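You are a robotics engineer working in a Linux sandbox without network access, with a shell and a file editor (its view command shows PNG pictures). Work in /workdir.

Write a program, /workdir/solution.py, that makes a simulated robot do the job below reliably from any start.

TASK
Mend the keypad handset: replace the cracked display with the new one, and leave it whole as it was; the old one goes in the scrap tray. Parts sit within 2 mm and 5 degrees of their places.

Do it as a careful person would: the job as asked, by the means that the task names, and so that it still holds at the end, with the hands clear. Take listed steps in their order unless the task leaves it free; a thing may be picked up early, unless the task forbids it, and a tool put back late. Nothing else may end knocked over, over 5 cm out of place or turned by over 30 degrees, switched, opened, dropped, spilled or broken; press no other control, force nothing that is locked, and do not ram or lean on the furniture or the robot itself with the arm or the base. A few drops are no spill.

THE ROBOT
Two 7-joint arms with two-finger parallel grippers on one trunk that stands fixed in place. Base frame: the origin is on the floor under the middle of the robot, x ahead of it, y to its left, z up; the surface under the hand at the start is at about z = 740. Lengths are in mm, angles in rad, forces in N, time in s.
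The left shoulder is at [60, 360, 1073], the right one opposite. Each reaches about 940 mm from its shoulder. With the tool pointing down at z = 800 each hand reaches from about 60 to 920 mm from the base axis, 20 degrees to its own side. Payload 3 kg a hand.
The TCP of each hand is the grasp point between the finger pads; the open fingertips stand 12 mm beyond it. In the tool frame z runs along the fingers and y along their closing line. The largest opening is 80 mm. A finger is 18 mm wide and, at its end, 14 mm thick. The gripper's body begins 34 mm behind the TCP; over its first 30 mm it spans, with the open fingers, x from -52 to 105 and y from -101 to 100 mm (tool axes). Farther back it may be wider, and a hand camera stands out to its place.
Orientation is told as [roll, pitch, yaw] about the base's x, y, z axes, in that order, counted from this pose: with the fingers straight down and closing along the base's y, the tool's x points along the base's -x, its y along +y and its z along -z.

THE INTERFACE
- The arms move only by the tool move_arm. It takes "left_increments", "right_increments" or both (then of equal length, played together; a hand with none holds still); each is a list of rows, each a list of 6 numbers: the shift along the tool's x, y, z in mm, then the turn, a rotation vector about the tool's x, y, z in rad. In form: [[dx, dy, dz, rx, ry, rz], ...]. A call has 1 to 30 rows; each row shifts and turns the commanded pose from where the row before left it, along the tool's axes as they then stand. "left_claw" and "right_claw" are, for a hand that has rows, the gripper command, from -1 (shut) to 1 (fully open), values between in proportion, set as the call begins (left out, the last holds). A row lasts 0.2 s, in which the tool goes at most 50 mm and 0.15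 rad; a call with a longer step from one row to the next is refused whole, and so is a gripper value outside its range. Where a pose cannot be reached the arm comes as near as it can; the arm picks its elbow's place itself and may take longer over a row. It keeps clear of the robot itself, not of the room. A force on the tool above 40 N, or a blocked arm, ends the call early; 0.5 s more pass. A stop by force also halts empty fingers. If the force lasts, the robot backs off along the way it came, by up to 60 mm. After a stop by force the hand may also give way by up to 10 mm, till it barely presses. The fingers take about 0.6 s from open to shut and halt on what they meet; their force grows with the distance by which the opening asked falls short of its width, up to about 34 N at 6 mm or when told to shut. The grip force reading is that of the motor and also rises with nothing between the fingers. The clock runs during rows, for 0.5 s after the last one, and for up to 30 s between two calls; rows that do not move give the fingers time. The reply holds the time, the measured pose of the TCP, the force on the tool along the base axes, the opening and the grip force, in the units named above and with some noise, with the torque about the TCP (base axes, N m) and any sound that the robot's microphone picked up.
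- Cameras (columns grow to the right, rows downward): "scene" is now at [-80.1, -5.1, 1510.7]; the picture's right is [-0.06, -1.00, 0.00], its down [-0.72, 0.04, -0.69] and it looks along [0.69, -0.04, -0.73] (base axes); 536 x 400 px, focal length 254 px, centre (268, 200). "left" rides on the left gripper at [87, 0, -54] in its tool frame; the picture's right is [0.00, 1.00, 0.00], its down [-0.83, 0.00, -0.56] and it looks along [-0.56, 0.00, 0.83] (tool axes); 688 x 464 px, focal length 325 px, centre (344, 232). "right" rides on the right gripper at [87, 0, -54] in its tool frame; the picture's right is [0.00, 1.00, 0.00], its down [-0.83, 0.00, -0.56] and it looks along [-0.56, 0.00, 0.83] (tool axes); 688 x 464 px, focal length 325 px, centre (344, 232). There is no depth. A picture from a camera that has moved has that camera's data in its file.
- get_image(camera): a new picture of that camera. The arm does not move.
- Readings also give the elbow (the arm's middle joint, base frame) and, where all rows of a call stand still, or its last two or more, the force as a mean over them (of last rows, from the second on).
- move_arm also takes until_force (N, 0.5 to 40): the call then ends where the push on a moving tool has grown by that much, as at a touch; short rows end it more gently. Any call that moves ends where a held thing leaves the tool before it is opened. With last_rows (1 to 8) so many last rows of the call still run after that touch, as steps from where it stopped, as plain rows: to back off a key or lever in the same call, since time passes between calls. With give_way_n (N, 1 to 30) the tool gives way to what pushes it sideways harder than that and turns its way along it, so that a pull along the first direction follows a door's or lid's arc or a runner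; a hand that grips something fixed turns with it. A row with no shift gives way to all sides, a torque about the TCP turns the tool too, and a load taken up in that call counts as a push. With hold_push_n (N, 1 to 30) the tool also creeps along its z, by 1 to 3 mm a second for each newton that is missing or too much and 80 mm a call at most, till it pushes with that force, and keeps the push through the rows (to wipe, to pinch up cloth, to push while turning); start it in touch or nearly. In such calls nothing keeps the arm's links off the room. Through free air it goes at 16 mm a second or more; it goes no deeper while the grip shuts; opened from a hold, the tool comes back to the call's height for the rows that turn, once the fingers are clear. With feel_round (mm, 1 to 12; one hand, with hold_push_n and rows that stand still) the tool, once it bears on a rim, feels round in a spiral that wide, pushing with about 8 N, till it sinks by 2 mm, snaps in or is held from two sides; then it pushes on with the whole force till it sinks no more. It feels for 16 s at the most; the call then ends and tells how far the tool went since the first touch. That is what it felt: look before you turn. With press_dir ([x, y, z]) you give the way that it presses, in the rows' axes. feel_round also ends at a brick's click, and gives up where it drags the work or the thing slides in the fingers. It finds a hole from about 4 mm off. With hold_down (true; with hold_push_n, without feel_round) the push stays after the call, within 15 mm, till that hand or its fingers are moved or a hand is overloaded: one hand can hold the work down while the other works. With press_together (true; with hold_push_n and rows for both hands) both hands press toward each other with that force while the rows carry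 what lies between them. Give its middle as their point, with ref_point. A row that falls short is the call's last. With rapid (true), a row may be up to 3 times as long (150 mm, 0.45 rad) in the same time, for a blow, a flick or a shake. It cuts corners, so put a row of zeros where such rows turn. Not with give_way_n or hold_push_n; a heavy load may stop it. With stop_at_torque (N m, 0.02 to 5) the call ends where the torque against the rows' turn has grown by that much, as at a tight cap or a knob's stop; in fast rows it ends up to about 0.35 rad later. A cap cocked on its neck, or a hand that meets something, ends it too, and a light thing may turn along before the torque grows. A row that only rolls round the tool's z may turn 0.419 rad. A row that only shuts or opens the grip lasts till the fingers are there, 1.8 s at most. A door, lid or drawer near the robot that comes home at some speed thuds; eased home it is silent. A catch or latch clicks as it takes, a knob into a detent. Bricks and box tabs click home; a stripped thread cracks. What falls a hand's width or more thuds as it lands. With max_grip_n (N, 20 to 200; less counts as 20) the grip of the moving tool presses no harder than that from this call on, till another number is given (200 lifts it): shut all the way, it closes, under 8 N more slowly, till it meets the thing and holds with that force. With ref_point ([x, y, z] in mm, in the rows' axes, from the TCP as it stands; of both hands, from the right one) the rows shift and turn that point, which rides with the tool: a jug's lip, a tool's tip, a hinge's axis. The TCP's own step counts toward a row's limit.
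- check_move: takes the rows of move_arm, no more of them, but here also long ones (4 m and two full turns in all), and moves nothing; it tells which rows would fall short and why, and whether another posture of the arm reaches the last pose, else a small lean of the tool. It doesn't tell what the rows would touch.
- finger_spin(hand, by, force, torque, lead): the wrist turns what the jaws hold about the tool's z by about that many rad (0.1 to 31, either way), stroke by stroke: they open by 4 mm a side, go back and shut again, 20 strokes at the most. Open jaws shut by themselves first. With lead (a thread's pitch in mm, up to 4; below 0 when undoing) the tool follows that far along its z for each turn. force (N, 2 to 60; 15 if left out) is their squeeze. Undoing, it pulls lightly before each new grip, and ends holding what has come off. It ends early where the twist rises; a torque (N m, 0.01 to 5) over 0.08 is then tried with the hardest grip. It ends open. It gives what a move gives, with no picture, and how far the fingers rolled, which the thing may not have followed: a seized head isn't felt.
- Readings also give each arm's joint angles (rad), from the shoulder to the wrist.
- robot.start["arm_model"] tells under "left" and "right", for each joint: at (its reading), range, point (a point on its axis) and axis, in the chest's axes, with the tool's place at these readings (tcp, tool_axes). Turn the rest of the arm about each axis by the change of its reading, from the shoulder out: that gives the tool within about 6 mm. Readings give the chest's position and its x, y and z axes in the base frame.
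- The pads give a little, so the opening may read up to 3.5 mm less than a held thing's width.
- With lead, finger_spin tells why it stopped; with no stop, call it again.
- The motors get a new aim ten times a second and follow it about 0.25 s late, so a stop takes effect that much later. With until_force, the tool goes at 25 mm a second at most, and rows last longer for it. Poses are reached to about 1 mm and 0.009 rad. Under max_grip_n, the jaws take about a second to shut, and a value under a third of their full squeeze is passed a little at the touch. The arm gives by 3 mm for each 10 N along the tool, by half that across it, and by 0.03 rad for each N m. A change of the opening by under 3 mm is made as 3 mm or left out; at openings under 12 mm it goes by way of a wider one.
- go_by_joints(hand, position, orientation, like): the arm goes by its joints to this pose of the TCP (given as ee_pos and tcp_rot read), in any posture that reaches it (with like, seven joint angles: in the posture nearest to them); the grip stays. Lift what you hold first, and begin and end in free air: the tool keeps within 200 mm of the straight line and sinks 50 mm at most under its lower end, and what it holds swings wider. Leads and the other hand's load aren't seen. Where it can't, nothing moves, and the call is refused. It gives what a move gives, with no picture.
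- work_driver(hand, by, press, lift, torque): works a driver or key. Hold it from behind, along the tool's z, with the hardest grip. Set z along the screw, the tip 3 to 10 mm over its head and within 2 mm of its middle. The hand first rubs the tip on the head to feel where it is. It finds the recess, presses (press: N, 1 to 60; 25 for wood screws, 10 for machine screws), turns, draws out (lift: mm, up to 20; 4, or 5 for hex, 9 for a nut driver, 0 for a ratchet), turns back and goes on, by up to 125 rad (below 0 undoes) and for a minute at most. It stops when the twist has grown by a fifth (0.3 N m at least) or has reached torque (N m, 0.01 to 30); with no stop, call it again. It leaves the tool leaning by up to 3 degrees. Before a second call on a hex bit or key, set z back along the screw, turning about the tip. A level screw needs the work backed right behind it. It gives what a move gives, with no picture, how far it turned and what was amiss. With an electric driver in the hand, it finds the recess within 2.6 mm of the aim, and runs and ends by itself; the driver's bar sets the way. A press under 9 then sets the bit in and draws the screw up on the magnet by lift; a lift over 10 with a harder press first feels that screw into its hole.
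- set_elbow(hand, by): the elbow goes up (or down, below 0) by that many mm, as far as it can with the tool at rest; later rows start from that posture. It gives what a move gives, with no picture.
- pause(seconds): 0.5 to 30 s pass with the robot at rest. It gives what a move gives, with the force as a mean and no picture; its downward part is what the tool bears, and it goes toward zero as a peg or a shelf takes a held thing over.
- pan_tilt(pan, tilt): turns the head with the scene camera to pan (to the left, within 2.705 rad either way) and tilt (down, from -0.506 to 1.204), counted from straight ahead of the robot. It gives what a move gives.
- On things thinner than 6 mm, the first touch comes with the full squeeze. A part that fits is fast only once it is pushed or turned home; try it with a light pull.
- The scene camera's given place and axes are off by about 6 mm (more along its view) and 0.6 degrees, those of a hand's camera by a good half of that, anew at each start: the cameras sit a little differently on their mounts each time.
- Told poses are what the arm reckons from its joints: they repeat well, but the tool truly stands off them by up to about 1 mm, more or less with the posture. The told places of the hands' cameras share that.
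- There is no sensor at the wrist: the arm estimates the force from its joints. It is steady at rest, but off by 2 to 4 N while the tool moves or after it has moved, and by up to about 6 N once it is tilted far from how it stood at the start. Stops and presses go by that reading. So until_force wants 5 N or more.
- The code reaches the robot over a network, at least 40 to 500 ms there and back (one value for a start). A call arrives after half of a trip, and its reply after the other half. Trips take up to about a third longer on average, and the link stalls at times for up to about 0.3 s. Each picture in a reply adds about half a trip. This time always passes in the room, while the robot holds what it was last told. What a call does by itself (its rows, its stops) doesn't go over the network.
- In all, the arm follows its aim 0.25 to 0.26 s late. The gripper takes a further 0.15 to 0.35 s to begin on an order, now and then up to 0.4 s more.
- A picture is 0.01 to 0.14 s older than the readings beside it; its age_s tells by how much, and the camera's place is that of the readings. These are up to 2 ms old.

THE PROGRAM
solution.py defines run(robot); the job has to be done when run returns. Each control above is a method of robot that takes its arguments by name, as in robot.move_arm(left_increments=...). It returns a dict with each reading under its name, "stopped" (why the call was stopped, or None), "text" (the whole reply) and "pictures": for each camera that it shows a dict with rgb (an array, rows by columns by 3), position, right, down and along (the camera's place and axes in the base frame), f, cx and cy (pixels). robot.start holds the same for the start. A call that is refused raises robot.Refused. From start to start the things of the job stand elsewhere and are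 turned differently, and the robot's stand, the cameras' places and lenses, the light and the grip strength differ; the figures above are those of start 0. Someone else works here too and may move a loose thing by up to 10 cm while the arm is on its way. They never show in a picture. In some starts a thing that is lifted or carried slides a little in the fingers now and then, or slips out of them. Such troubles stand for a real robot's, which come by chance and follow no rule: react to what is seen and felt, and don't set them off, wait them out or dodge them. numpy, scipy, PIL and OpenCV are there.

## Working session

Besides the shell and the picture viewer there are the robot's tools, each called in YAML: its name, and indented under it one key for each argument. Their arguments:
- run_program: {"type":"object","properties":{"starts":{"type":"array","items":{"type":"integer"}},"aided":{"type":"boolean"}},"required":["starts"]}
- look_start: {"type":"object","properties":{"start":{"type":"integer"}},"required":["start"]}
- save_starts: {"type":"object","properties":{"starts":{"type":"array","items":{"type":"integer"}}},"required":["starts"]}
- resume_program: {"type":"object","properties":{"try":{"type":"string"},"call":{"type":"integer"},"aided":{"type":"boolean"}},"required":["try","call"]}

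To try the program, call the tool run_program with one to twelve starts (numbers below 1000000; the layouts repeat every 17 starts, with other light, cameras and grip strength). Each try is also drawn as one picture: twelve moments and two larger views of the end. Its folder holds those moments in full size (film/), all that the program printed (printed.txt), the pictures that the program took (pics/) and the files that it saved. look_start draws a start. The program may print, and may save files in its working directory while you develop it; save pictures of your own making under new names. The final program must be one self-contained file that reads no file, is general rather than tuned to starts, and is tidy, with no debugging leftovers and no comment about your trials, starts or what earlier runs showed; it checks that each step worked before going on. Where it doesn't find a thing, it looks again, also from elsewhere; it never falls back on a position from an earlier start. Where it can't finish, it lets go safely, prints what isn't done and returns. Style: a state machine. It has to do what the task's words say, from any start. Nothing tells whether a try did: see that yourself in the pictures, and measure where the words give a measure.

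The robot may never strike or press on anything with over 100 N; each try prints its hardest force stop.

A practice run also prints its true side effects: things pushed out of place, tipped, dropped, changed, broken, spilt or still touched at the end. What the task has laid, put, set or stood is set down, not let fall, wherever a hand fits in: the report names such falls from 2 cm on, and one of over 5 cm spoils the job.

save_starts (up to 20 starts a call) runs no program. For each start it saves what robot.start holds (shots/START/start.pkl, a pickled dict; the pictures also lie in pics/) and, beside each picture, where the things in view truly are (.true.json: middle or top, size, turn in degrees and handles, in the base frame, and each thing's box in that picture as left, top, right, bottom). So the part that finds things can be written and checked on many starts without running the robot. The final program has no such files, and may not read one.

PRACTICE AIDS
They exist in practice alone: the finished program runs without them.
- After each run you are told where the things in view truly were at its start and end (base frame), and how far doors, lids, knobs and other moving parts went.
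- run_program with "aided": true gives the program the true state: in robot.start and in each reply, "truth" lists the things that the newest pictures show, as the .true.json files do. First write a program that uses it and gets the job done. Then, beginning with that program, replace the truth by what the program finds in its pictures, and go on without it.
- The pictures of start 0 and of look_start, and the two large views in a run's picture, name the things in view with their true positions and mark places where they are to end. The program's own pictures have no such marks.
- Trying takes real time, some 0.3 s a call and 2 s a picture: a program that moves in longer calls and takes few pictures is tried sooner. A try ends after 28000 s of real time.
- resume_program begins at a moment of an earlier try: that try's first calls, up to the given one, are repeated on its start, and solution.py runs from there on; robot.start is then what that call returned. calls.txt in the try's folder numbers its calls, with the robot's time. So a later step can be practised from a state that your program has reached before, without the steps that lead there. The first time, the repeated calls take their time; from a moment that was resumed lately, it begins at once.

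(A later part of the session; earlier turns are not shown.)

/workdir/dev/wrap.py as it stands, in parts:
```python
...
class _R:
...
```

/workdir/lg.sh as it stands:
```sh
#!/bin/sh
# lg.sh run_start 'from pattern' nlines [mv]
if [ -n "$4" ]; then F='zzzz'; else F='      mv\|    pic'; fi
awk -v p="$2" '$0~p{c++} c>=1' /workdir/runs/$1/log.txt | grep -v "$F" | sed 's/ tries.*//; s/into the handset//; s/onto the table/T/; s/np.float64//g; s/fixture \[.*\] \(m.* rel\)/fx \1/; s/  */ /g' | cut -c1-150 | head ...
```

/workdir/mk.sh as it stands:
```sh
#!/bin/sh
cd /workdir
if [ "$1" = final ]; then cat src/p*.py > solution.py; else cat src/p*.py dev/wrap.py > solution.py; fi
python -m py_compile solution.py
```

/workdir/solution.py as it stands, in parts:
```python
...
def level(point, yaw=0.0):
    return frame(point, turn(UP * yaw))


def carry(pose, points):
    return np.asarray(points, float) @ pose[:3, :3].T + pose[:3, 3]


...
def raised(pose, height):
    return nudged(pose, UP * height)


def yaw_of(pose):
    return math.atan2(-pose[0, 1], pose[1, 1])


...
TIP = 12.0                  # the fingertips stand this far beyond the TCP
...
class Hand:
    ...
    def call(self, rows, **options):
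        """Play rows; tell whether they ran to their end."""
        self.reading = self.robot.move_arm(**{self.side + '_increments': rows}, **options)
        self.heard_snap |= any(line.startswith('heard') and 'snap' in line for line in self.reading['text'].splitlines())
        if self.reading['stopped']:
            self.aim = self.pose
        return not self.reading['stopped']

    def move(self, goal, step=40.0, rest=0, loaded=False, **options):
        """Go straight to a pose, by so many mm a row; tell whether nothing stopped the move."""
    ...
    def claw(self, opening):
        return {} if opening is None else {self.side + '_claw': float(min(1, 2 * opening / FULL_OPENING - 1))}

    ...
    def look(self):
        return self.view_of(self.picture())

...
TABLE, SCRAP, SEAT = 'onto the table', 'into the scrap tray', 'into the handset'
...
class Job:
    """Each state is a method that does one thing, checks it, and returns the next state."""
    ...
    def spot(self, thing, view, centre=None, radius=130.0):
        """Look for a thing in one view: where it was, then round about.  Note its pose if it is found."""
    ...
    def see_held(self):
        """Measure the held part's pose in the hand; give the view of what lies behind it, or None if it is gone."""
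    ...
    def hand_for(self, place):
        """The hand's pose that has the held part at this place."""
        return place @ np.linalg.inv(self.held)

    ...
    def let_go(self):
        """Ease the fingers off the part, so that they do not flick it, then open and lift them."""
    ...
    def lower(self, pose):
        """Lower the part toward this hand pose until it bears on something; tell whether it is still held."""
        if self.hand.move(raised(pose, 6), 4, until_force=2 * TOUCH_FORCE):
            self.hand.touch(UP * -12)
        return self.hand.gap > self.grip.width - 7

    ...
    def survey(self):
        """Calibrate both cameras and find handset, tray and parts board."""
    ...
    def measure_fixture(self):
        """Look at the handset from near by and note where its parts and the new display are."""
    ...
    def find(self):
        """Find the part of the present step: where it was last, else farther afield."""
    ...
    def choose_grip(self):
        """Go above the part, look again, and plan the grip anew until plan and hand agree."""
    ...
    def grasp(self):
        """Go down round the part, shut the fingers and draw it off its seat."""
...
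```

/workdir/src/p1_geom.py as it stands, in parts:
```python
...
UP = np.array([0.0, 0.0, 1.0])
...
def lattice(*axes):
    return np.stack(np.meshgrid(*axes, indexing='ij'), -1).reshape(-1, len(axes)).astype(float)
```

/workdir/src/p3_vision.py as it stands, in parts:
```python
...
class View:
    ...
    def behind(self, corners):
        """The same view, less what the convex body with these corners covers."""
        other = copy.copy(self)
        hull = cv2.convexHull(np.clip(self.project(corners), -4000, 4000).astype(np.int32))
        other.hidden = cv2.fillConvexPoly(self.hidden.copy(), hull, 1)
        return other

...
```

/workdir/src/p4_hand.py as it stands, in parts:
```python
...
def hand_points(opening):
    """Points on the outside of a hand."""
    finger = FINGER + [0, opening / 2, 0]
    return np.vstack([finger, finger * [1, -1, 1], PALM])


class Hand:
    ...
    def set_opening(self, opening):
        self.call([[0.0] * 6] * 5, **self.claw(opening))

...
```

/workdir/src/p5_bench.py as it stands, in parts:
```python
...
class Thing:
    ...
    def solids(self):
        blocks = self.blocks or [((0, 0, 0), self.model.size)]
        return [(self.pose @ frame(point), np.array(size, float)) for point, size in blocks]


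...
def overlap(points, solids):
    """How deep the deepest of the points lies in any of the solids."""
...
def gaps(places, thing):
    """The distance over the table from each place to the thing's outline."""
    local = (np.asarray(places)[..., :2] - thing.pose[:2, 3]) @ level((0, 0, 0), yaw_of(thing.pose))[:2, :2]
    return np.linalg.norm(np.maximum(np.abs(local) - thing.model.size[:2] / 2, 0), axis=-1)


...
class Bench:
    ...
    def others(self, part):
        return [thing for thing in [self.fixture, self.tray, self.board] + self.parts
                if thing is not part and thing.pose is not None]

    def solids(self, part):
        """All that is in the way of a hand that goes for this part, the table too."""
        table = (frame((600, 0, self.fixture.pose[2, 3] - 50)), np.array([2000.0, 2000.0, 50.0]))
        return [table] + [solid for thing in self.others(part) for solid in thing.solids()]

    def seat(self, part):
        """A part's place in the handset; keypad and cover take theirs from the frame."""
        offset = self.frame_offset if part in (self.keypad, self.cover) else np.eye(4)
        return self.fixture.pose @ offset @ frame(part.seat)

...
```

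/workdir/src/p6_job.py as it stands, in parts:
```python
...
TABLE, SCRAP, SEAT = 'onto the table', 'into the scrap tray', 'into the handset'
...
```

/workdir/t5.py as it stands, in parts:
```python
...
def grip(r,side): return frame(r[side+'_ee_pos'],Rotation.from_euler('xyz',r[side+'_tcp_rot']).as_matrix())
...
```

```bash
cd /workdir; cat > dev/exp2.py <<'E'

def run(robot):
    global _LOG; _LOG=open('log.txt','w')
    j=Job(_R(robot)); j.survey(); j.measure_fixture(); j.steps=[(j.bench.new,TABLE)]; j.find(); j.choose_grip()
    part=j.part; h=j.hand; home=part.pose.copy()
    V=['40,0','39,35,0','mg','36,0','38.3,0','high','low']
    out={v:[] for v in V}
    orig=h.set_opening
    for k in range(28):
        v=V[k%len(V)]
        def so(o):
            if o!=0 or v in('high','low'): return orig(o)
            if v=='mg':
                h.call([[0.0]*6]*8,max_grip_n=20,**h.claw(0)); h.call([[0.0]*6]*3,max_grip_n=200,**h.claw(0))
            else:
                for x in v.split(','): orig(float(x))
        h.set_opening=so
        j.grip.pose=level(carry(part.pose,(0,0,{'high':2,'low':-2}.get(v,1)+TIP)),yaw_of(part.pose))
        if j.grasp()!=j.route: out[v].append('miss'); break
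        if j.see_held() is None: out[v].append('lost'); break
        e=np.degrees(Rotation.from_matrix(j.held[:3,:3]).as_euler('xyz'))
        out[v].append('z%.1f r%.1f'%(j.held[2,3],e[0]))
        pose=j.hand_for(home)
        h.move(raised(pose,8),4); j.lower(pose); j.let_go(); j.spot(part,h.look())
    for v in V: print(v,' | '.join(out[v]))
E
cat src/p*.py dev/wrap.py dev/exp2.py > solution.py
```

```text
(no output)
```

run_program:
  starts: [112,105]
  aided: true

```text
start 112: the program ran to its end; ended at 777 s after 465 calls; force stops 0; side effects: none; picture: runs/018_start112/film.png
truly, at the start (base frame, mm): new display middle [673.0, -260.0, 756.0], turned -54.0 degrees; keypad middle [688.0, -35.0, 776.0], turned -90.0 degrees; phone body middle [714.0, -35.0, 767.0], turned -90.0 degrees; display frame middle [714.0, -35.0, 772.0], turned -90.0 degrees; front cover middle [714.0, -35.0, 773.0], turned -90.0 degrees; cracked display middle [738.0, -35.0, 771.0], turned -90.0 degrees; scrap tray top [699.0, 235.0, 744.0], turned -90.0 degrees; red parts board middle [673.0, -260.0, 747.0], turned -54.0 degrees; scrap tray middle [699.0, 235.0, 753.0], turned -90.0 degrees
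truly, at the end (base frame, mm): new display middle [675.0, -260.0, 756.0], turned -54.0 degrees; keypad middle [688.0, -35.0, 776.0], turned -90.0 degrees; phone body middle [714.0, -35.0, 767.0], turned -90.0 degrees; display frame middle [714.0, -35.0, 772.0], turned -90.0 degrees; front cover middle [714.0, -35.0, 773.0], turned -90.0 degrees; cracked display middle [738.0, -35.0, 771.0], turned -90.0 degrees; scrap tray top [699.0, 235.0, 744.0], turned -90.0 degrees; red parts board middle [675.0, -260.0, 747.0], turned -54.0 degrees; leaflet middle [978.0, 51.0, 873.0], turned -93.0 degrees
40,0 z-12.5 r-3.1 | z-12.4 r-3.4 | z-11.8 r-3.4 | z-11.9 r-3.6
39,35,0 z-12.4 r-2.0 | z-12.6 r-1.8 | z-12.9 r-1.2 | z-12.1 r-1.7
mg z-11.8 r-4.8 | z-12.2 r-4.2 | z-11.6 r-4.6 | z-11.7 r-4.5
36,0 z-12.1 r-2.0 | z-12.7 r-1.1 | z-12.0 r-2.5 | z-11.6 r-3.6
38.3,0 z-12.0 r-4.0 | z-13.2 r-1.7 | z-12.4 r-2.5 | z-12.0 r-4.4
high z-13.3 r-2.9 | z-12.7 r-3.8 | z-12.4 r-2.0 | z-12.6 r-3.9
low z-8.9 r-1.7 | z-10.2 r0.2 | z-8.7 r-3.7 | z-9.2 r-3.9

start 105: the program ran to its end; ended at 665 s after 464 calls; force stops 0; side effects: none; picture: runs/018_start105/film.png
truly, at the start (base frame, mm): new display middle [534.0, -171.0, 756.0], turned -72.0 degrees; keypad middle [638.0, 15.0, 776.0], turned -90.0 degrees; phone body middle [664.0, 15.0, 767.0], turned -90.0 degrees; display frame middle [664.0, 15.0, 772.0], turned -90.0 degrees; front cover middle [664.0, 15.0, 773.0], turned -90.0 degrees; cracked display middle [688.0, 15.0, 771.0], turned -90.0 degrees; scrap tray top [649.0, 285.0, 744.0], turned -90.0 degrees; red parts board middle [534.0, -171.0, 747.0], turned -72.0 degrees; scrap tray middle [649.0, 285.0, 753.0], turned -90.0 degrees
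truly, at the end (base frame, mm): new display middle [535.0, -172.0, 756.0], turned -72.0 degrees; keypad middle [638.0, 15.0, 776.0], turned -90.0 degrees; phone body middle [664.0, 15.0, 767.0], turned -90.0 degrees; front cover middle [664.0, 15.0, 773.0], turned -90.0 degrees; red parts board middle [535.0, -173.0, 747.0], turned -72.0 degrees; leaflet middle [883.0, 33.0, 873.0], turned -86.0 degrees
40,0 z-11.8 r-2.4 | z-12.8 r-0.1 | z-12.1 r-3.1 | z-12.3 r-2.7
39,35,0 z-12.8 r-0.2 | z-12.1 r-1.4 | z-12.0 r-2.5 | z-12.5 r-1.4
mg z-12.3 r-1.5 | z-12.6 r0.8 | z-11.5 r-5.0 | z-12.4 r-0.8
36,0 z-12.8 r-1.4 | z-12.5 r0.3 | z-11.5 r-2.8 | z-11.6 r-2.9
38.3,0 z-12.6 r-0.3 | z-12.5 r-1.2 | z-12.5 r-2.1 | z-13.0 r-1.5
high z-12.7 r-2.7 | z-12.3 r-4.2 | z-13.1 r-1.6 | z-12.2 r-2.8
low z-8.0 r-3.9 | z-8.3 r-5.2 | z-8.8 r-2.9 | z-8.6 r-2.6
```

```bash
cd /workdir; cat > sub.py <<'E'
def sub(f,a,b):
    f='/workdir/src/'+[x for x in __import__('os').listdir('/workdir/src') if x.startswith(f)][0] if '/' not in f else f
    s=open(f).read(); assert s.count(a)==1,(f,a,s.count(a)); open(f,'w').write(s.replace(a,b))
E
python - <<'E'
from sub import sub
sub('p6',"""        hand.set_opening(0)
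        self.held = np.linalg.inv(hand.pose) @ part.pose
""","""        for opening in (grip.width + 1, grip.width - 3, 0):
            hand.set_opening(opening)
        self.held = np.linalg.inv(hand.pose) @ part.pose
""")
sub('p6','''"""Go down round the part, shut the fingers and draw it off its seat."""''','''"""Go down round the part, shut the fingers in stages so that it stays flat, and draw it off its seat."""''')
sub('p6','''    def grip_serves(self):
        """Whether the part can be put at its goal as it is held now."""
        goal = self.goal()
        pose = self.hand_for(goal)
        return''','''    def overhang(self):
        """How far the fingertips stand below the underside of the held part."""
        return max(0.0, -carry(np.linalg.inv(self.held), hand_points(self.grip.width))[:, 2].min())

    def grip_serves(self):
        """Whether the part can be put at its goal as it is held now."""
        goal = self.goal()
        pose = self.hand_for(goal)
        if self.destination == SEAT and self.part.press_at is None and self.overhang() > 2:
            return False
        return''')
sub('p6',"""            if aside < part.play and above < (2.2 if part.press_at is not None or rubbed and aside < 0.5 else 0.7):
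""","""            loosely_in = part.press_at is not None or rubbed and aside < 0.5
            if aside < part.play and above < (2.2 if loosely_in else 0.7 + self.overhang()):
""")
sub('p4',"""        self.heard_snap |= any(line.startswith('heard') and 'snap' in line for line in self.reading['text'].splitlines())
""","""        sounds = [line for line in self.reading['text'].splitlines() if line.startswith('heard')]
        self.heard_snap |= any('snap' in sound for sound in sounds)
""")
sub('p4',"""            view = view.behind(carry(pose, pad)).behind(carry(pose, np.vstack([pad[np.abs(pad[:, 1]) > half + 1], link])))
""","""            back = pad[np.abs(pad[:, 1]) > half + 1]
            view = view.behind(carry(pose, pad)).behind(carry(pose, np.vstack([back, link])))
""")
sub('p5',"""    outline_points = carry(part.pose, lattice(np.linspace(-0.5, 0.5, 9), np.linspace(-0.5, 0.5, 5), [0]) * part.model.size)
""","""    base = carry(part.pose, lattice(np.linspace(-0.5, 0.5, 9), np.linspace(-0.5, 0.5, 5), [0]) * part.model.size)
""")
sub('p5',"""        room = sum(min(30, *(gaps(outline_points + share * shift, thing).min() for thing in bench.others(part)))
                   - 3 * max(0, overlap(outline_points + share * shift + UP, solids[1:])) for share in (0.1, 0.3, 0.6, 1))
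""","""        room = sum(min(30, *(gaps(base + share * shift, thing).min() for thing in bench.others(part)))
                   - 3 * max(0, overlap(base + share * shift + UP, solids[1:])) for share in (0.1, 0.3, 0.6, 1))
""")
E
./mk.sh; ./lg.sh 016_start103 "STATE find keypad into" 24 mv
```

```text
STATE find keypad 
 mv l 1 t 304.4 [613.8, -34.5, 820.5] [-0.1 -0.2 0. ] F [0.9, -2.2, -2.0] gap 63.5 el 232 
 mv l 8 {'left_claw': 1.0} t 306.9 [409.9, 71.0, 880.6] [0.2 0. 0. ] F [-0.3, -1.7, -0.2] gap 79.9 el 299 
 pic 38 left
 spot keypad True [449.49 70.21 739.57 | -0.4 0.2 15.9] m0.94 s1.00 n1 
STATE judge keypad 
STATE choose_grip keypad 
 grip ('left', '[449.51 70.32 753.27 | -0.4 0.2 15.9]', 38, 50, (0.3), 412)
 mv l 3 {'left_claw': 0.25} t 308.9 [449.6, 70.3, 820.7] [-0.4 0.1 16. ] F [0.3, -2.3, -0.7] gap 50.0 el 278 
 mv l 5 {'left_claw': 0.25} t 310.8 [449.3, 70.4, 786.0] [-0.4 0.2 15.9] F [0.3, -2.3, 0.0] gap 50.0 el 265 
 pic 39 left
 spot keypad True [448.91 69.94 739.05 | -0.4 -0.0 15.9] m0.96 s1.00 n1 
 grip ('left', '[448.88 70.03 752.75 | -0.4 -0.0 15.9]', 38, 50, (0.3), 412)
STATE grasp keypad 
 mv l 5 {'left_claw': 0.25} t 313.2 [449.3, 70.4, 786.1] [-0.4 0.2 15.9] F [0.2, -2.3, 0.1] gap 50.0 el 265 
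 mv l 2 t 314.4 [448.6, 70.7, 772.8] [-0.4 0.2 15.9] F [-1.9, 0.1, -0.3] gap 50.0 el 260 
 mv l 5 {'until_force': 10.0} t 316.3 [448.7, 69.8, 754.9] [-0.4 0.1 15.9] F [-1.4, -2.4, -0.1] gap 50.0 el 252 
 mv l 2 t 317.5 [448.7, 69.9, 752.6] [-0.4 0.2 15.9] F [-1.3, -1.9, 0.1] gap 50.0 el 251 
 mv l 5 {'left_claw': -1.0} t 319.8 [448.7, 69.8, 752.7] [-0.4 0.1 15.9] F [-1.2, -2.0, 0.2] gap 40.5 el 251 
 mv l 5 {'left_claw': 0.04} t 321.6 [448.7, 69.8, 752.7] [-0.4 0.1 15.9] F [-1.2, -2.0, 0.1] gap 41.6 el 251 
 mv l 5 {'left_claw': 0.24} t 323.6 [448.7, 69.8, 752.7] [-0.4 0.1 15.9] F [-1.3, -2.0, 0.1] gap 49.7 el 251 
 mv l 3 t 325.1 [448.7, 69.7, 762.2] [-0.4 0.2 15.9] F [-0.6, -2.5, -0.6] gap 49.7 el 255 
 mv l 4 t 326.7 [448.4, 70.1, 784.1] [-0.4 0.2 15.9] F [-0.9, -1.3, -0.2] gap 49.7 el 264 
STATE find keypad 
```

run_program:
  starts: [113,114,115,116,117,118,119,120,121,122,123,129]

```text
start 113: the program ran to its end; ended at 412 s after 272 calls; force stops 0; side effects: none; picture: runs/019_start113/film.png
truly, at the start (base frame, mm): new display middle [681.0, -314.0, 756.0], turned -107.0 degrees; keypad middle [738.0, -85.0, 776.0], turned -90.0 degrees; phone body middle [764.0, -85.0, 767.0], turned -90.0 degrees; display frame middle [764.0, -85.0, 772.0], turned -90.0 degrees; front cover middle [764.0, -85.0, 773.0], turned -90.0 degrees; cracked display middle [788.0, -85.0, 771.0], turned -90.0 degrees; scrap tray top [749.0, 185.0, 744.0], turned -90.0 degrees; red parts board middle [681.0, -314.0, 747.0], turned -107.0 degrees; scrap tray middle [749.0, 185.0, 753.0], turned -90.0 degrees
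truly, at the end (base frame, mm): new display middle [788.0, -85.0, 771.0], turned -90.0 degrees; keypad middle [738.0, -85.0, 776.0], turned -90.0 degrees; phone body middle [764.0, -85.0, 767.0], turned -90.0 degrees; front cover middle [764.0, -85.0, 773.0], turned -90.0 degrees; cracked display middle [751.0, 185.0, 746.0], turned -90.0 degrees; scrap tray top [749.0, 185.0, 744.0], turned -90.0 degrees
The new display is in, the handset is shut, and the cracked display lies in the scrap tray.

start 114: the program ran to its end; ended at 638 s after 441 calls; force stops 0; side effects: none; picture: runs/019_start114/film.png
truly, at the start (base frame, mm): new display middle [792.0, -151.0, 756.0], turned -99.0 degrees; keypad middle [738.0, 15.0, 776.0], turned -90.0 degrees; phone body middle [764.0, 15.0, 767.0], turned -90.0 degrees; display frame middle [764.0, 15.0, 772.0], turned -90.0 degrees; front cover middle [764.0, 15.0, 773.0], turned -90.0 degrees; cracked display middle [788.0, 15.0, 771.0], turned -90.0 degrees; scrap tray top [749.0, 285.0, 744.0], turned -90.0 degrees; scrap tray middle [749.0, 285.0, 753.0], turned -90.0 degrees; red parts board middle [792.0, -151.0, 747.0], turned -99.0 degrees
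truly, at the end (base frame, mm): new display middle [788.0, 15.0, 771.0], turned -90.0 degrees; keypad middle [738.0, 15.0, 776.0], turned -90.0 degrees; phone body middle [764.0, 15.0, 767.0], turned -90.0 degrees; display frame middle [764.0, 15.0, 772.0], turned -90.0 degrees; front cover middle [764.0, 15.0, 773.0], turned -90.0 degrees; cracked display middle [751.0, 286.0, 746.0], turned -90.0 degrees; scrap tray top [750.0, 285.0, 744.0], turned -90.0 degrees
The keypad slipped out of the fingers.
The keypad slipped out of the fingers.
The new display is in, the handset is shut, and the cracked display lies in the scrap tray.

start 115: the program ran to its end; ended at 377 s after 256 calls; force stops 0; side effects: none; picture: runs/019_start115/film.png
truly, at the start (base frame, mm): new display middle [613.0, -128.0, 756.0], turned -68.0 degrees; keypad middle [688.0, 15.0, 776.0], turned -90.0 degrees; phone body middle [714.0, 15.0, 767.0], turned -90.0 degrees; display frame middle [714.0, 15.0, 772.0], turned -90.0 degrees; front cover middle [714.0, 15.0, 773.0], turned -90.0 degrees; cracked display middle [738.0, 15.0, 771.0], turned -90.0 degrees; scrap tray top [699.0, 285.0, 744.0], turned -90.0 degrees; scrap tray middle [699.0, 285.0, 753.0], turned -90.0 degrees; red parts board middle [613.0, -128.0, 747.0], turned -68.0 degrees
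truly, at the end (base frame, mm): new display middle [738.0, 15.0, 771.0], turned -90.0 degrees; keypad middle [688.0, 15.0, 776.0], turned -91.0 degrees; phone body middle [714.0, 15.0, 767.0], turned -90.0 degrees; display frame middle [714.0, 15.0, 772.0], turned -91.0 degrees; front cover middle [714.0, 15.0, 773.0], turned -90.0 degrees; cracked display middle [700.0, 285.0, 746.0], turned -90.0 degrees; scrap tray top [699.0, 285.0, 744.0], turned -90.0 degrees
The new display is in, the handset is shut, and the cracked display lies in the scrap tray.

start 116: the program ran to its end; ended at 452 s after 266 calls; force stops 0; side effects: none; picture: runs/019_start116/film.png
truly, at the start (base frame, mm): new display middle [813.0, -255.0, 756.0], turned -112.0 degrees; keypad middle [738.0, -85.0, 776.0], turned -90.0 degrees; phone body middle [764.0, -85.0, 767.0], turned -90.0 degrees; display frame middle [764.0, -85.0, 772.0], turned -90.0 degrees; front cover middle [764.0, -85.0, 773.0], turned -90.0 degrees; cracked display middle [788.0, -85.0, 771.0], turned -90.0 degrees; scrap tray top [749.0, 185.0, 744.0], turned -90.0 degrees; scrap tray middle [749.0, 185.0, 753.0], turned -90.0 degrees; red parts board middle [813.0, -255.0, 747.0], turned -112.0 degrees
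truly, at the end (base frame, mm): new display middle [788.0, -85.0, 771.0], turned -90.0 degrees; keypad middle [738.0, -85.0, 776.0], turned -90.0 degrees; phone body middle [764.0, -85.0, 767.0], turned -90.0 degrees; front cover middle [764.0, -85.0, 773.0], turned -90.0 degrees; cracked display middle [752.0, 184.0, 746.0], turned -90.0 degrees; scrap tray top [749.0, 185.0, 744.0], turned -90.0 degrees
The new display is in, the handset is shut, and the cracked display lies in the scrap tray.

start 117: the program ran to its end; ended at 472 s after 285 calls; force stops 0; side effects: none; picture: runs/019_start117/film.png
truly, at the start (base frame, mm): new display middle [627.0, -232.0, 756.0], turned -59.0 degrees; keypad middle [738.0, -85.0, 776.0], turned -90.0 degrees; phone body middle [764.0, -85.0, 767.0], turned -90.0 degrees; display frame middle [764.0, -85.0, 772.0], turned -90.0 degrees; front cover middle [764.0, -85.0, 773.0], turned -90.0 degrees; cracked display middle [788.0, -85.0, 771.0], turned -90.0 degrees; scrap tray top [749.0, 185.0, 744.0], turned -90.0 degrees; red parts board middle [627.0, -232.0, 747.0], turned -59.0 degrees; scrap tray middle [749.0, 185.0, 753.0], turned -90.0 degrees
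truly, at the end (base frame, mm): keypad middle [738.0, -85.0, 776.0], turned -90.0 degrees; phone body middle [764.0, -85.0, 767.0], turned -90.0 degrees; front cover middle [764.0, -85.0, 773.0], turned -90.0 degrees; cracked display middle [750.0, 185.0, 746.0], turned -91.0 degrees; scrap tray top [749.0, 185.0, 744.0], turned -90.0 degrees
The new display is in, the handset is shut, and the cracked display lies in the scrap tray.

start 118: the program ran to its end; ended at 456 s after 273 calls; force stops 0; side effects: none; picture: runs/019_start118/film.png
truly, at the start (base frame, mm): new display middle [802.0, -144.0, 756.0], turned -72.0 degrees; keypad middle [738.0, 65.0, 776.0], turned -90.0 degrees; phone body middle [764.0, 65.0, 767.0], turned -90.0 degrees; display frame middle [764.0, 65.0, 772.0], turned -90.0 degrees; front cover middle [764.0, 65.0, 773.0], turned -90.0 degrees; cracked display middle [788.0, 65.0, 771.0], turned -90.0 degrees; scrap tray top [749.0, 335.0, 744.0], turned -90.0 degrees; red parts board middle [802.0, -144.0, 747.0], turned -72.0 degrees; scrap tray middle [749.0, 335.0, 753.0], turned -90.0 degrees
truly, at the end (base frame, mm): new display middle [788.0, 65.0, 771.0], turned -90.0 degrees; keypad middle [738.0, 65.0, 776.0], turned -90.0 degrees; phone body middle [764.0, 65.0, 767.0], turned -90.0 degrees; display frame middle [764.0, 65.0, 772.0], turned -90.0 degrees; front cover middle [764.0, 65.0, 773.0], turned -90.0 degrees; cracked display middle [752.0, 334.0, 746.0], turned -90.0 degrees; scrap tray top [749.0, 335.0, 744.0], turned -90.0 degrees
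The new display is in, the handset is shut, and the cracked display lies in the scrap tray.

start 119: the program ran to its end; ended at 357 s after 256 calls; force stops 0; side effects: none; picture: runs/019_start119/film.png
truly, at the start (base frame, mm): new display middle [522.0, -187.0, 756.0], turned -56.0 degrees; keypad middle [638.0, -85.0, 776.0], turned -90.0 degrees; phone body middle [664.0, -85.0, 767.0], turned -90.0 degrees; display frame middle [664.0, -85.0, 772.0], turned -90.0 degrees; front cover middle [664.0, -85.0, 773.0], turned -90.0 degrees; cracked display middle [688.0, -85.0, 771.0], turned -90.0 degrees; scrap tray top [649.0, 185.0, 744.0], turned -90.0 degrees; red parts board middle [522.0, -187.0, 747.0], turned -56.0 degrees; scrap tray middle [649.0, 185.0, 753.0], turned -90.0 degrees
truly, at the end (base frame, mm): new display middle [688.0, -85.0, 771.0], turned -90.0 degrees; keypad middle [638.0, -85.0, 776.0], turned -90.0 degrees; phone body middle [664.0, -85.0, 767.0], turned -90.0 degrees; display frame middle [664.0, -85.0, 772.0], turned -90.0 degrees; front cover middle [664.0, -85.0, 773.0], turned -90.0 degrees; cracked display middle [651.0, 187.0, 746.0], turned -90.0 degrees; scrap tray top [649.0, 185.0, 744.0], turned -90.0 degrees; red parts board middle [522.0, -187.0, 747.0], turned -56.0 degrees
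The new display is in, the handset is shut, and the cracked display lies in the scrap tray.

start 120: the program ran to its end; ended at 419 s after 237 calls; force stops 0; side effects: none; picture: runs/019_start120/film.png
truly, at the start (base frame, mm): new display middle [583.0, -180.0, 756.0], turned -105.0 degrees; keypad middle [588.0, -35.0, 776.0], turned -90.0 degrees; phone body middle [614.0, -35.0, 767.0], turned -90.0 degrees; display frame middle [614.0, -35.0, 772.0], turned -90.0 degrees; front cover middle [614.0, -35.0, 773.0], turned -90.0 degrees; cracked display middle [638.0, -35.0, 771.0], turned -90.0 degrees; scrap tray top [599.0, 235.0, 744.0], turned -90.0 degrees; scrap tray middle [599.0, 235.0, 753.0], turned -90.0 degrees; red parts board middle [583.0, -180.0, 747.0], turned -105.0 degrees; leaflet middle [855.0, -120.0, 873.0], turned -106.0 degrees
truly, at the end (base frame, mm): new display middle [638.0, -35.0, 771.0], turned -90.0 degrees; keypad middle [588.0, -36.0, 776.0], turned -89.0 degrees; phone body middle [614.0, -35.0, 767.0], turned -90.0 degrees; display frame middle [614.0, -35.0, 772.0], turned -88.0 degrees; front cover middle [614.0, -35.0, 773.0], turned -89.0 degrees; cracked display middle [600.0, 235.0, 746.0], turned -90.0 degrees; scrap tray top [599.0, 235.0, 744.0], turned -90.0 degrees; scrap tray middle [599.0, 235.0, 753.0], turned -90.0 degrees; red parts board middle [583.0, -180.0, 747.0], turned -105.0 degrees
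The new display is in, the handset is shut, and the cracked display lies in the scrap tray.

start 121: the program ran to its end; ended at 404 s after 248 calls; force stops 0; side effects: none; picture: runs/019_start121/film.png
truly, at the start (base frame, mm): new display middle [728.0, -208.0, 756.0], turned -110.0 degrees; keypad middle [688.0, -35.0, 776.0], turned -90.0 degrees; phone body middle [714.0, -35.0, 767.0], turned -90.0 degrees; display frame middle [714.0, -35.0, 772.0], turned -90.0 degrees; front cover middle [714.0, -35.0, 773.0], turned -90.0 degrees; cracked display middle [738.0, -35.0, 771.0], turned -90.0 degrees; scrap tray top [699.0, 235.0, 744.0], turned -90.0 degrees; scrap tray middle [699.0, 235.0, 753.0], turned -90.0 degrees; red parts board middle [728.0, -208.0, 747.0], turned -110.0 degrees
truly, at the end (base frame, mm): new display middle [738.0, -35.0, 771.0], turned -90.0 degrees; keypad middle [688.0, -35.0, 776.0], turned -89.0 degrees; phone body middle [714.0, -35.0, 767.0], turned -90.0 degrees; front cover middle [714.0, -35.0, 773.0], turned -89.0 degrees; cracked display middle [702.0, 235.0, 746.0], turned -90.0 degrees; scrap tray top [699.0, 235.0, 744.0], turned -90.0 degrees
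The new display is in, the handset is shut, and the cracked display lies in the scrap tray.

start 122: the program ran to its end; ended at 467 s after 256 calls; force stops 0; side effects: none; picture: runs/019_start122/film.png
truly, at the start (base frame, mm): new display middle [534.0, -171.0, 756.0], turned -72.0 degrees; keypad middle [638.0, 15.0, 776.0], turned -90.0 degrees; phone body middle [664.0, 15.0, 767.0], turned -90.0 degrees; display frame middle [664.0, 15.0, 772.0], turned -90.0 degrees; front cover middle [664.0, 15.0, 773.0], turned -90.0 degrees; cracked display middle [688.0, 15.0, 771.0], turned -90.0 degrees; scrap tray top [649.0, 285.0, 744.0], turned -90.0 degrees; red parts board middle [534.0, -171.0, 747.0], turned -72.0 degrees; scrap tray middle [649.0, 285.0, 753.0], turned -90.0 degrees
truly, at the end (base frame, mm): new display middle [688.0, 15.0, 771.0], turned -90.0 degrees; keypad middle [638.0, 15.0, 776.0], turned -89.0 degrees; phone body middle [664.0, 15.0, 767.0], turned -90.0 degrees; display frame middle [664.0, 15.0, 772.0], turned -90.0 degrees; front cover middle [664.0, 15.0, 773.0], turned -89.0 degrees; cracked display middle [652.0, 285.0, 746.0], turned -90.0 degrees; scrap tray top [649.0, 285.0, 744.0], turned -90.0 degrees; red parts board middle [534.0, -171.0, 747.0], turned -72.0 degrees
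The cracked display slipped out of the fingers.
The new display is in, the handset is shut, and the cracked display lies in the scrap tray.

start 123: the program ran to its end; ended at 394 s after 255 calls; force stops 0; side effects: none; picture: runs/019_start123/film.png
truly, at the start (base frame, mm): new display middle [617.0, -211.0, 756.0], turned -61.0 degrees; keypad middle [638.0, -85.0, 776.0], turned -90.0 degrees; phone body middle [664.0, -85.0, 767.0], turned -90.0 degrees; display frame middle [664.0, -85.0, 772.0], turned -90.0 degrees; front cover middle [664.0, -85.0, 773.0], turned -90.0 degrees; cracked display middle [688.0, -85.0, 771.0], turned -90.0 degrees; scrap tray top [649.0, 185.0, 744.0], turned -90.0 degrees; red parts board middle [617.0, -211.0, 747.0], turned -61.0 degrees; scrap tray middle [649.0, 185.0, 753.0], turned -90.0 degrees
truly, at the end (base frame, mm): new display middle [688.0, -85.0, 771.0], turned -90.0 degrees; keypad middle [638.0, -85.0, 776.0], turned -91.0 degrees; phone body middle [664.0, -85.0, 767.0], turned -90.0 degrees; display frame middle [664.0, -85.0, 772.0], turned -91.0 degrees; front cover middle [664.0, -85.0, 773.0], turned -91.0 degrees; cracked display middle [653.0, 185.0, 746.0], turned -90.0 degrees; scrap tray top [649.0, 185.0, 744.0], turned -90.0 degrees
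The new display is in, the handset is shut, and the cracked display lies in the scrap tray.

start 129: the program ran to its end; ended at 353 s after 253 calls; force stops 0; side effects: none; picture: runs/019_start129/film.png
truly, at the start (base frame, mm): new display middle [674.0, -260.0, 756.0], turned -54.0 degrees; keypad middle [688.0, -35.0, 776.0], turned -90.0 degrees; phone body middle [714.0, -35.0, 767.0], turned -90.0 degrees; display frame middle [714.0, -35.0, 772.0], turned -90.0 degrees; front cover middle [714.0, -35.0, 773.0], turned -90.0 degrees; cracked display middle [738.0, -35.0, 771.0], turned -90.0 degrees; scrap tray top [699.0, 235.0, 744.0], turned -90.0 degrees; scrap tray middle [699.0, 235.0, 753.0], turned -90.0 degrees; red parts board middle [674.0, -260.0, 747.0], turned -54.0 degrees
truly, at the end (base frame, mm): new display middle [738.0, -35.0, 771.0], turned -90.0 degrees; keypad middle [688.0, -35.0, 776.0], turned -90.0 degrees; phone body middle [714.0, -35.0, 767.0], turned -90.0 degrees; front cover middle [714.0, -35.0, 773.0], turned -90.0 degrees; cracked display middle [703.0, 233.0, 746.0], turned -90.0 degrees; scrap tray top [699.0, 235.0, 744.0], turned -90.0 degrees
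The new display is in, the handset is shut, and the cracked display lies in the scrap tray.
```

```bash
cd /workdir; python st.py 019; ./lg.sh 019_start114 "STATE lost" 70
```

```text
019_start113 t 412.1  | cov:cGT | key:fcGT | frm:fcGT | old:fcGTcGS | new:fcGlv | frm:fcGlvP | key:fcGlv | cov:fcGlvP DONE
019_start114 t 637.9  | cov:cGT | key:fcGT | frm:fcGfcGfcGT | old:fcGfcGfcGfcGfcGfcGfcGS | new:fcGlv | frm:fcGlvP | key:fcG!LOSTfcGfcGT!LOSTf<inspect>cGlv | cov:fcGlvP DONE
019_start115 t 377.1  | cov:cGT | key:fcGT | frm:fcGT | old:fcGS | new:fcGlvr | frm:fcGlvP | key:fcGlv | cov:fcGlvrP DONE
019_start116 t 451.9  | cov:cGT | key:fcGT | frm:fcGT | old:fcGTcGS | new:fcGlv | frm:fcGlvP | key:fcGlv | cov:fcGlvP DONE
019_start117 t 471.7  | cov:cGT | key:fcGT | frm:fcGT | old:fcGTcGS | new:fcGlv | frm:fcGlvP | key:fcGlv | cov:fcGlvP DONE
019_start118 t 456.2  | cov:cGT | key:fcGT | frm:fcGT | old:fcGS | new:fcGTcGlv | frm:fcGlvP | key:fcGlv | cov:fcGlvP DONE
019_start119 t 356.9  | cov:cGT | key:fcGT | frm:fcGT | old:fcGS | new:fcGlv | frm:fcGlvP | key:fcGlv | cov:fcGlvP DONE
019_start120 t 419.1  | cov:cGT | key:fcGT | frm:fcGT | old:fcGS | new:fcGlv | frm:fcGlvP | key:fcGlv | cov:fcGlvP DONE
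019_start121 t 403.5  | cov:cGT | key:fcGT | frm:fcGT | old:fcGS | new:fcGlv | frm:fcGlvP | key:fcGlv | cov:fcGlvP DONE
019_start122 t 466.7  | cov:cGT | key:fcGT | frm:fcGT | old:fcGS!LOSTfcGS | new:fcGlv | frm:fcGlvP | key:fcGlv | cov:fcGlvP DONE
019_start123 t 394.0  | cov:cGT | key:fcGT | frm:fcGT | old:fcGS | new:fcGlv | frm:fcGlvP | key:fcGlv | cov:fcGlvrP DONE
019_start129 t 352.6  | cov:cGT | key:fcGT | frm:fcGT | old:fcGS | new:fcGlv | frm:fcGlvP | key:fcGlvr | cov:fcGlvP DONE
STATE lost keypad 
STATE find keypad 
 spot keypad True [669.89 61.38 744.13 | -1.2 -11.2 5.6] m0.89 s1.00 n1 
STATE judge keypad 
STATE choose_grip keypad 
 grip ('left', '[667.22 61.40 757.56 | -1.2 -11.2 5.6]', 38, 50, (0.1), 568)
 fixture [763.34 15.17 739.84 | 0.0 0.0 0.1] m0.80 s0.71 n1 
 spot keypad True [669.73 60.65 744.58 | -1.1 -11.5 5.7] m0.96 s1.00 n1 
 grip ('left', '[661.14 60.05 756.81 | -1.1 -11.5 5.7]', 38, 50, (1.1), 563)
STATE grasp keypad 
STATE find keypad 
 spot keypad True [669.92 60.73 744.33 | -1.5 -11.3 6.0] m0.92 s1.00 n1 
STATE judge keypad 
STATE choose_grip keypad 
 grip ('left', '[661.35 60.20 756.58 | -1.5 -11.3 6.0]', 38, 50, (1.1), 563)
 fixture [763.83 15.04 739.52 | -0.1 -0.1 0.1] m0.79 s0.71 n1 
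 spot keypad True [669.99 60.35 744.40 | -1.2 -11.4 6.1] m0.93 s1.00 n1 
 grip ('left', '[661.43 59.73 756.65 | -1.2 -11.4 6.1]', 38, 50, (1.1), 564)
STATE grasp keypad 
STATE route keypad 
 held True [6.22 -0.02 -14.33 | -0.5 0.2 -0.3] m0.91 s0.90 n1
STATE lay_down keypad 
 held True [6.18 -0.01 -14.40 | -0.4 0.0 -0.3] m0.96 s0.90 n1
STATE lost keypad 
STATE find keypad 
 spot keypad True [598.96 119.74 739.05 | -0.2 0.1 -0.0] m0.92 s1.00 n1 
STATE judge keypad 
STATE inspect keypad 
 fixture [763.75 15.24 739.66 | 0.1 0.1 0.2] m0.83 s1.00 n1 
 spot display frame True [763.99 15.19 768.56 | 0.2 -0.0 0.4] m0.95 s1.00 n1 rel [0.20 -0.01 -0.09 | 0.1 -0.1 0.2] err 0.28 -0.09 0.03
 frame None m0.94 s1.00 n1 rel [0.20 -0.01 -0.09 | 0.1 -0.1 0.2] err 0.28 -0.09 0.03
STATE choose_grip keypad 
 grip ('left', '[598.98 119.78 752.75 | -0.2 0.1 -0.0]', 38, 50, (0.0), 515)
 spot keypad True [598.62 119.61 739.57 | 0.1 0.2 0.1] m0.97 s1.00 n1 
 grip ('left', '[598.66 119.60 753.27 | 0.1 0.2 0.1]', 38, 50, (0.0), 515)
STATE grasp keypad 
STATE route keypad 
 held True [0.35 0.05 -14.13 | 0.3 -0.1 0.2] m0.95 s0.90 n1
STATE carry_in keypad 
STATE line_up keypad 
 held True [0.32 0.05 -14.11 | 0.1 -0.0 0.2] m0.91 s0.90 n1
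 fx m0.79 s0.63 n1 rel [-0.24 0.27 5.63 | -0.0 0.1 -0.2] err 0.35 5.63 5.69
 held True [0.28 0.06 -14.07 | 0.2 -0.0 0.2] m0.89 s0.90 n1
 fx m0.77 s0.61 n1 rel [-0.37 0.22 2.05 | 0.0 0.2 -0.1] err 0.43 2.05 2.13
STATE lower_in keypad 
 held True [0.30 0.05 -14.09 | 0.2 -0.1 0.2] m0.90 s0.90 n1
 fx m0.76 s0.61 n1 rel [-0.12 0.10 -0.30 | -0.0 0.2 -0.2] err 0.18 -0.30 -0.23
STATE check keypad 
 fixture [763.69 15.11 739.81 | 0.2 0.1 0.2] m0.83 s0.93 n1 
 spot keypad True [737.22 15.02 773.91 | -0.1 0.4 0.6] m0.92 s1.00 n1 rel [-0.52 0.20 0.06 | -0.3 0.3 0.1] err 0.58 0.06 0.29
 frame None m0.76 s0.39 n1 rel [0.25 0.16 -0.25 | 0.0 -0.1 0.2] err 0.34 -0.25 -0.14
STATE judge keypad 
STATE next_step keypad 
STATE find front cover 
 spot front cover True [569.13 15.26 738.85 | 0.2 0.1 0.4] m0.98 s1.00 n1 
STATE judge front cover 
STATE choose_grip front cover 
 grip ('left', '[559.15 15.14 752.46 | 0.2 0.1 0.4]', 48, 60, (2.2), 532)
 spot front cover True [569.21 14.79 739.16 | 0.4 -0.0 0.4] m0.99 s1.00 n1 
 grip ('left', '[559.20 14.63 752.75 | 0.4 -0.0 0.4]', 48, 60, (2.2), 532)
STATE grasp front cover 
STATE route front cover 
 held True [10.02 -0.01 -13.20 | -0.2 0.2 -0.2] m0.87 s0.91 n1
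STATE carry_in front cover 
STATE line_up front cover 
 held True [10.27 0.08 -13.39 | 0.1 -0.1 0.1] m0.83 s0.91 n1
 fx m0.83 s0.46 n1 rel [0.01 0.00 16.08 | 0.3 -0.1 0.4] err 0.40 16.08 16.32
 held True [10.26 0.09 -13.38 | 0.1 -0.1 0.1] m0.83 s0.91 n1
 fx m0.86 s0.45 n1 rel [0.11 0.01 10.87 | 0.4 0.1 0.4] err 0.38 10.87 11.13
STATE lower_in front cover 
```

```bash
cd /workdir; ./lg.sh 019_start114 "STATE grasp display frame" 42 mv | cut -c1-210; echo; awk '/STATE grasp cracked/{c++} c>=1' runs/019_start114/log.txt | grep -A7 "STATE grasp cracked" | cut -c1-200 | head -40
```

```text
STATE grasp display frame T
 mv l 5 {'left_claw': 0.4} t 82.2 [752.8, 16.0, 813.6] [-0.2 -0.2 -0.1] F [2.3, 0.3, 0.6] gap 56.0 el 231 
 mv l 2 t 83.2 [761.8, 15.7, 801.5] [ 0.2 -5.1 0.4] F [0.7, -2.3, 2.4] gap 56.0 el 229 
 mv l 5 {'until_force': 10.0} t 84.9 [762.6, 15.5, 783.9] [ 0.2 -5.1 0.4] F [2.0, -0.8, 1.1] gap 56.0 el 227 
 mv l 3 t 86.1 [762.9, 15.4, 781.5] [ 0.2 -5.1 0.4] F [1.0, -2.4, 0.9] gap 56.0 el 227 
 mv l 5 {'left_claw': 0.12} t 88.4 [762.6, 14.8, 781.6] [ 0.1 -5.1 0.3] F [1.7, -1.8, 0.4] gap 47.0 el 227 
 mv l 5 {'left_claw': 0.02} t 90.0 [762.6, 14.8, 781.6] [ 0.1 -5.1 0.3] F [1.7, -1.7, 0.4] gap 47.0 el 227 
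 mv l 5 {'left_claw': -1.0} t 91.7 [762.6, 14.8, 781.6] [ 0.1 -5.1 0.3] F [1.8, -1.6, 0.4] gap 47.0 el 227 
 mv l 5 {'left_claw': 0.2} t 93.3 [762.6, 14.8, 781.6] [ 0.1 -5.1 0.2] F [1.8, -1.6, 0.4] gap 48.1 el 227 
 mv l 5 {'left_claw': 0.4} t 95.4 [762.6, 14.8, 781.6] [ 0.1 -5.1 0.2] F [1.7, -1.5, 0.4] gap 56.0 el 227 
 mv l 3 t 96.6 [762.0, 14.9, 791.0] [ 0.1 -5.1 0.3] F [0.9, 1.2, 1.3] gap 56.0 el 228 
 mv l 4 t 98.0 [762.8, 14.9, 813.7] [ 0.1 -5.1 0.2] F [1.1, -0.7, 0.2] gap 56.0 el 229 
STATE find display frame T
 mv l 1 t 98.9 [762.4, 15.3, 819.5] [ 0.1 -5.1 0.2] F [0.1, -0.5, 0.9] gap 56.0 el 230 
 mv l 4 {'left_claw': 1.0} t 100.3 [725.3, 14.8, 880.6] [ 0.2 0.1 -0.2] F [1.4, -0.4, -0.1] gap 79.9 el 240 
 pic 11 left
 spot display frame True [763.72 15.08 768.71 | 0.2 0.1 0.2] m0.95 s1.00 n1 rel [-0.16 0.16 0.09 | 0.0 0.0 -0.0] err 0.18 0.09 0.12
STATE judge display frame T
STATE choose_grip display frame T
 grip ('left', '[762.65 15.05 781.96 | 0.2 -5.2 0.2]', 44, 56, (2.0), 685)
 mv l 2 {'left_claw': 0.4} t 101.9 [761.9, 14.9, 820.3] [ 0.1 -4.9 0.4] F [1.3, -1.7, 1.3] gap 56.0 el 230 
 mv l 3 {'left_claw': 0.4} t 103.1 [762.8, 15.1, 814.4] [ 0.1 -5. 0.4] F [1.0, 1.7, 2.8] gap 56.0 el 229 
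 pic 12 left
 fixture [764.05 15.09 739.49 | 0.1 0.1 0.2] m0.82 s1.00 n1 
 spot display frame True [764.34 15.13 768.42 | 0.1 -0.1 0.2] m0.92 s1.00 n1 rel [0.23 0.08 -0.07 | 0.0 -0.2 -0.0] err 0.23 -0.07 0.11
 grip ('left', '[763.26 15.10 781.67 | 0.1 -5.2 0.2]', 44, 56, (2.0), 685)
STATE grasp display frame T
 mv l 5 {'left_claw': 0.4} t 105.3 [762.8, 15.1, 814.4] [ 0.1 -5. 0.4] F [1.0, 1.7, 2.9] gap 56.0 el 229 
 mv l 2 t 106.3 [763.5, 14.9, 801.9] [ 0.1 -4.9 0.4] F [1.3, -2.6, 0.1] gap 56.0 el 228 
 mv l 5 {'until_force': 10.0} t 108.0 [763.8, 15.0, 784.1] [ 0.1 -5. 0.4] F [0.1, 0.4, 0.1] gap 56.0 el 227 
 mv l 3 t 109.2 [763.9, 14.8, 781.7] [ 0.1 -5. 0.4] F [0.2, 0.5, 1.4] gap 56.0 el 226 
 mv l 5 {'left_claw': 0.12} t 111.5 [763.6, 14.7, 781.5] [ 0.1 -5.4 0.3] F [1.1, 0.6, 0.3] gap 47.0 el 226 
 mv l 5 {'left_claw': 0.02} t 113.1 [763.6, 14.7, 781.5] [ 0.1 -5.4 0.3] F [1.1, 0.8, 0.4] gap 47.0 el 226 
 mv l 5 {'left_claw': -1.0} t 114.7 [763.5, 14.7, 781.5] [ 0.1 -5.4 0.3] F [1.1, 0.7, 0.4] gap 47.0 el 226 
 mv l 5 {'left_claw': 0.2} t 116.4 [763.5, 14.7, 781.5] [ 0.1 -5.4 0.2] F [1.1, 0.7, 0.3] gap 48.1 el 226 
 mv l 5 {'left_claw': 0.4} t 118.4 [763.5, 14.7, 781.5] [ 0.1 -5.4 0.2] F [1.1, 0.7, 0.3] gap 56.0 el 226 
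 mv l 3 t 119.7 [762.6, 14.9, 791.5] [ 0.1 -5.5 0.2] F [1.2, 0.9, 1.6] gap 56.0 el 226 
 mv l 4 t 121.1 [762.5, 14.8, 813.6] [ 0.1 -5.4 0.2] F [0.4, 0.0, 0.3] gap 56.0 el 229 
STATE find display frame T
 mv l 1 t 121.9 [762.7, 14.6, 820.0] [ 0.1 -5.4 0.2] F [-0.6, -0.4, 1.1] gap 56.0 el 228 
 mv l 4 {'left_claw': 1.0} t 123.4 [725.8, 15.0, 880.4] [ 0. 0. -0.1] F [0.1, 0.6, 0.5] gap 79.9 el 240 
 pic 13 left

STATE grasp cracked display into the scrap tray tries 1 mis 0 cpu 8
      mv l 5 {'left_claw': 0.25} t 166.2 [786.2, 15.4, 813.4] [ 0.1 -5.3  0.2] F [1.3, 0.7, 1.0] gap 49.7 el 223 
      mv l 2  t 167.2 [786.6, 14.2, 801.5] [ 0.1 -5.3  0.2] F [0.1, -0.3, 1.2] gap 49.7 el 222 
      mv l 5 {'until_force': 10.0} t 168.8 [787.2, 14.3, 783.0] [ 0.1 -5.3  0.2] F [-0.5, -1.2, 1.6] gap 49.7 el 221 
      mv l 2  t 169.9 [787.2, 14.5, 782.1] [ 0.1 -5.3  0.2] F [0.6, -1.2, 2.1] gap 49.7 el 220 
      mv l 5 {'left_claw': -0.03} t 171.9 [787.1, 14.7, 781.0] [ 0.2 -5.3  0.2] F [-0.7, 0.8, 2.0] gap 47.0 el 221 
      mv l 5 {'left_claw': -0.12} t 173.6 [787.1, 14.6, 781.0] [ 0.2 -5.3  0.2] F [-0.7, 1.1, 2.0] gap 47.0 el 221 
      mv l 5 {'left_claw': -1.0} t 175.2 [787.1, 14.6, 781.0] [ 0.2 -5.3  0.2] F [-0.5, 1.1, 2.0] gap 47.0 el 221 
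--
STATE grasp cracked display into the scrap tray tries 2 mis 0 cpu 9
      mv l 5 {'left_claw': 0.25} t 189.9 [786.4, 14.9, 813.7] [ 0.1 -5.   0.1] F [0.8, 0.2, 1.8] gap 50.0 el 223 
      mv l 2  t 190.9 [786.6, 14.1, 801.3] [ 0.1 -5.   0.1] F [0.3, -0.4, 1.2] gap 50.0 el 221 
      mv l 5 {'until_force': 10.0} t 192.6 [786.6, 14.1, 783.5] [ 0.1 -5.   0.1] F [0.7, 0.2, 1.6] gap 50.0 el 220 
      mv l 3  t 193.8 [786.8, 14.3, 781.3] [ 0.1 -5.   0.1] F [0.9, -1.2, 0.4] gap 50.0 el 220 
      mv l 5 {'left_claw': -0.03} t 195.8 [786.9, 14.8, 781.3] [ 0.2 -5.   0. ] F [0.8, 2.9, 1.2] gap 47.0 el 220 
      mv l 5 {'left_claw': -0.12} t 197.4 [786.9, 14.8, 781.3] [ 0.2 -5.   0. ] F [0.8, 3.0, 1.1] gap 47.0 el 220 
      mv l 5 {'left_claw': -1.0} t 199.1 [786.9, 14.8, 781.4] [ 0.2 -5.   0. ] F [0.8, 3.0, 1.2] gap 47.0 el 220 
--
STATE grasp cracked display into the scrap tray tries 3 mis 0 cpu 10
      mv l 5 {'left_claw': 0.25} t 212.9 [786.9, 15.1, 813.9] [ 0.2 -5.1  0. ] F [1.2, 1.5, 0.6] gap 50.0 el 222 
      mv l 2  t 213.9 [787.1, 14.0, 801.7] [ 0.2 -5.1  0. ] F [2.2, -0.6, 1.0] gap 50.0 el 221 
      mv l 5 {'until_force': 10.0} t 215.6 [786.9, 14.1, 783.7] [ 0.2 -5.1  0. ] F [1.0, 0.4, 1.9] gap 50.0 el 221 
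      mv l 3  t 216.8 [787.2, 14.2, 781.6] [ 0.2 -5.1  0. ] F [1.7, -0.8, 2.9] gap 50.0 el 220 
      mv l 5 {'left_claw': -0.03} t 218.8 [787.4, 14.8, 781.3] [ 0.2 -5.1  0. ] F [0.7, -0.3, 2.7] gap 47.0 el 221 
      mv l 5 {'left_claw': -0.12} t 220.5 [787.4, 14.8, 781.3] [ 0.2 -5.1  0. ] F [0.7, -0.2, 2.6] gap 47.0 el 221 
      mv l 5 {'left_claw': -1.0} t 222.1 [787.4, 14.8, 781.3] [ 0.2 -5.1  0. ] F [0.7, -0.2, 2.7] gap 47.0 el 221 
--
STATE grasp cracked display into the scrap tray tries 4 mis 0 cpu 11
      mv l 5 {'left_claw': 0.25} t 235.8 [786.6, 15.8, 812.9] [ 0.4 -5.1  0. ] F [-0.1, -0.4, 0.3] gap 50.0 el 221 
      mv l 2  t 237.1 [787.5, 15.1, 801.2] [ 0.  -5.1  0. ] F [1.1, -0.3, 0.5] gap 50.0 el 222 
      mv l 5 {'until_force': 10.0} t 238.7 [786.8, 15.4, 783.3] [-0.1 -5.1  0. ] F [1.4, -2.0, -0.5] gap 50.0 el 221 
      mv l 2  t 239.8 [787.0, 15.4, 781.3] [-0.1 -5.1  0. ] F [-0.3, -1.5, 2.1] gap 50.0 el 220 
      mv l 5 {'left_claw': -0.03} t 241.8 [786.8, 14.8, 781.2] [-0.1 -5.1  0.1] F [-0.2, -2.5, 1.5] gap 47.0 el 221 
      mv l 5 {'left_claw': -0.12} t 243.4 [786.8, 14.8, 781.2] [-0.1 -5.1  0.1] F [-0.2, -2.5, 1.5] gap 47.0 el 221 
      mv l 5 {'left_claw': -1.0} t 245.1 [786.8, 14.8, 781.2] [-0.1 -5.1  0.1] F [-0.3, -2.5, 1.5] gap 47.0 el 221 
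--
STATE grasp cracked display into the scrap tray tries 5 mis 0 cpu 12
      mv l 5 {'left_claw': 0.25} t 259.1 [786.4, 15.7, 813.8] [ 0.1 -5.2  0.2] F [2.9, -1.6, 1.5] gap 50.0 el 222 
      mv l 2  t 260.1 [786.5, 15.0, 801.5] [ 0.1 -5.2  0.2] F [1.4, -1.3, -0.2] gap 50.0 el 221 
      mv l 5 {'until_force': 10.0} t 261.8 [786.7, 15.2, 783.7] [ 0.1 -5.2  0.2] F [1.3, 1.8, 1.7] gap 50.0 el 221 
```

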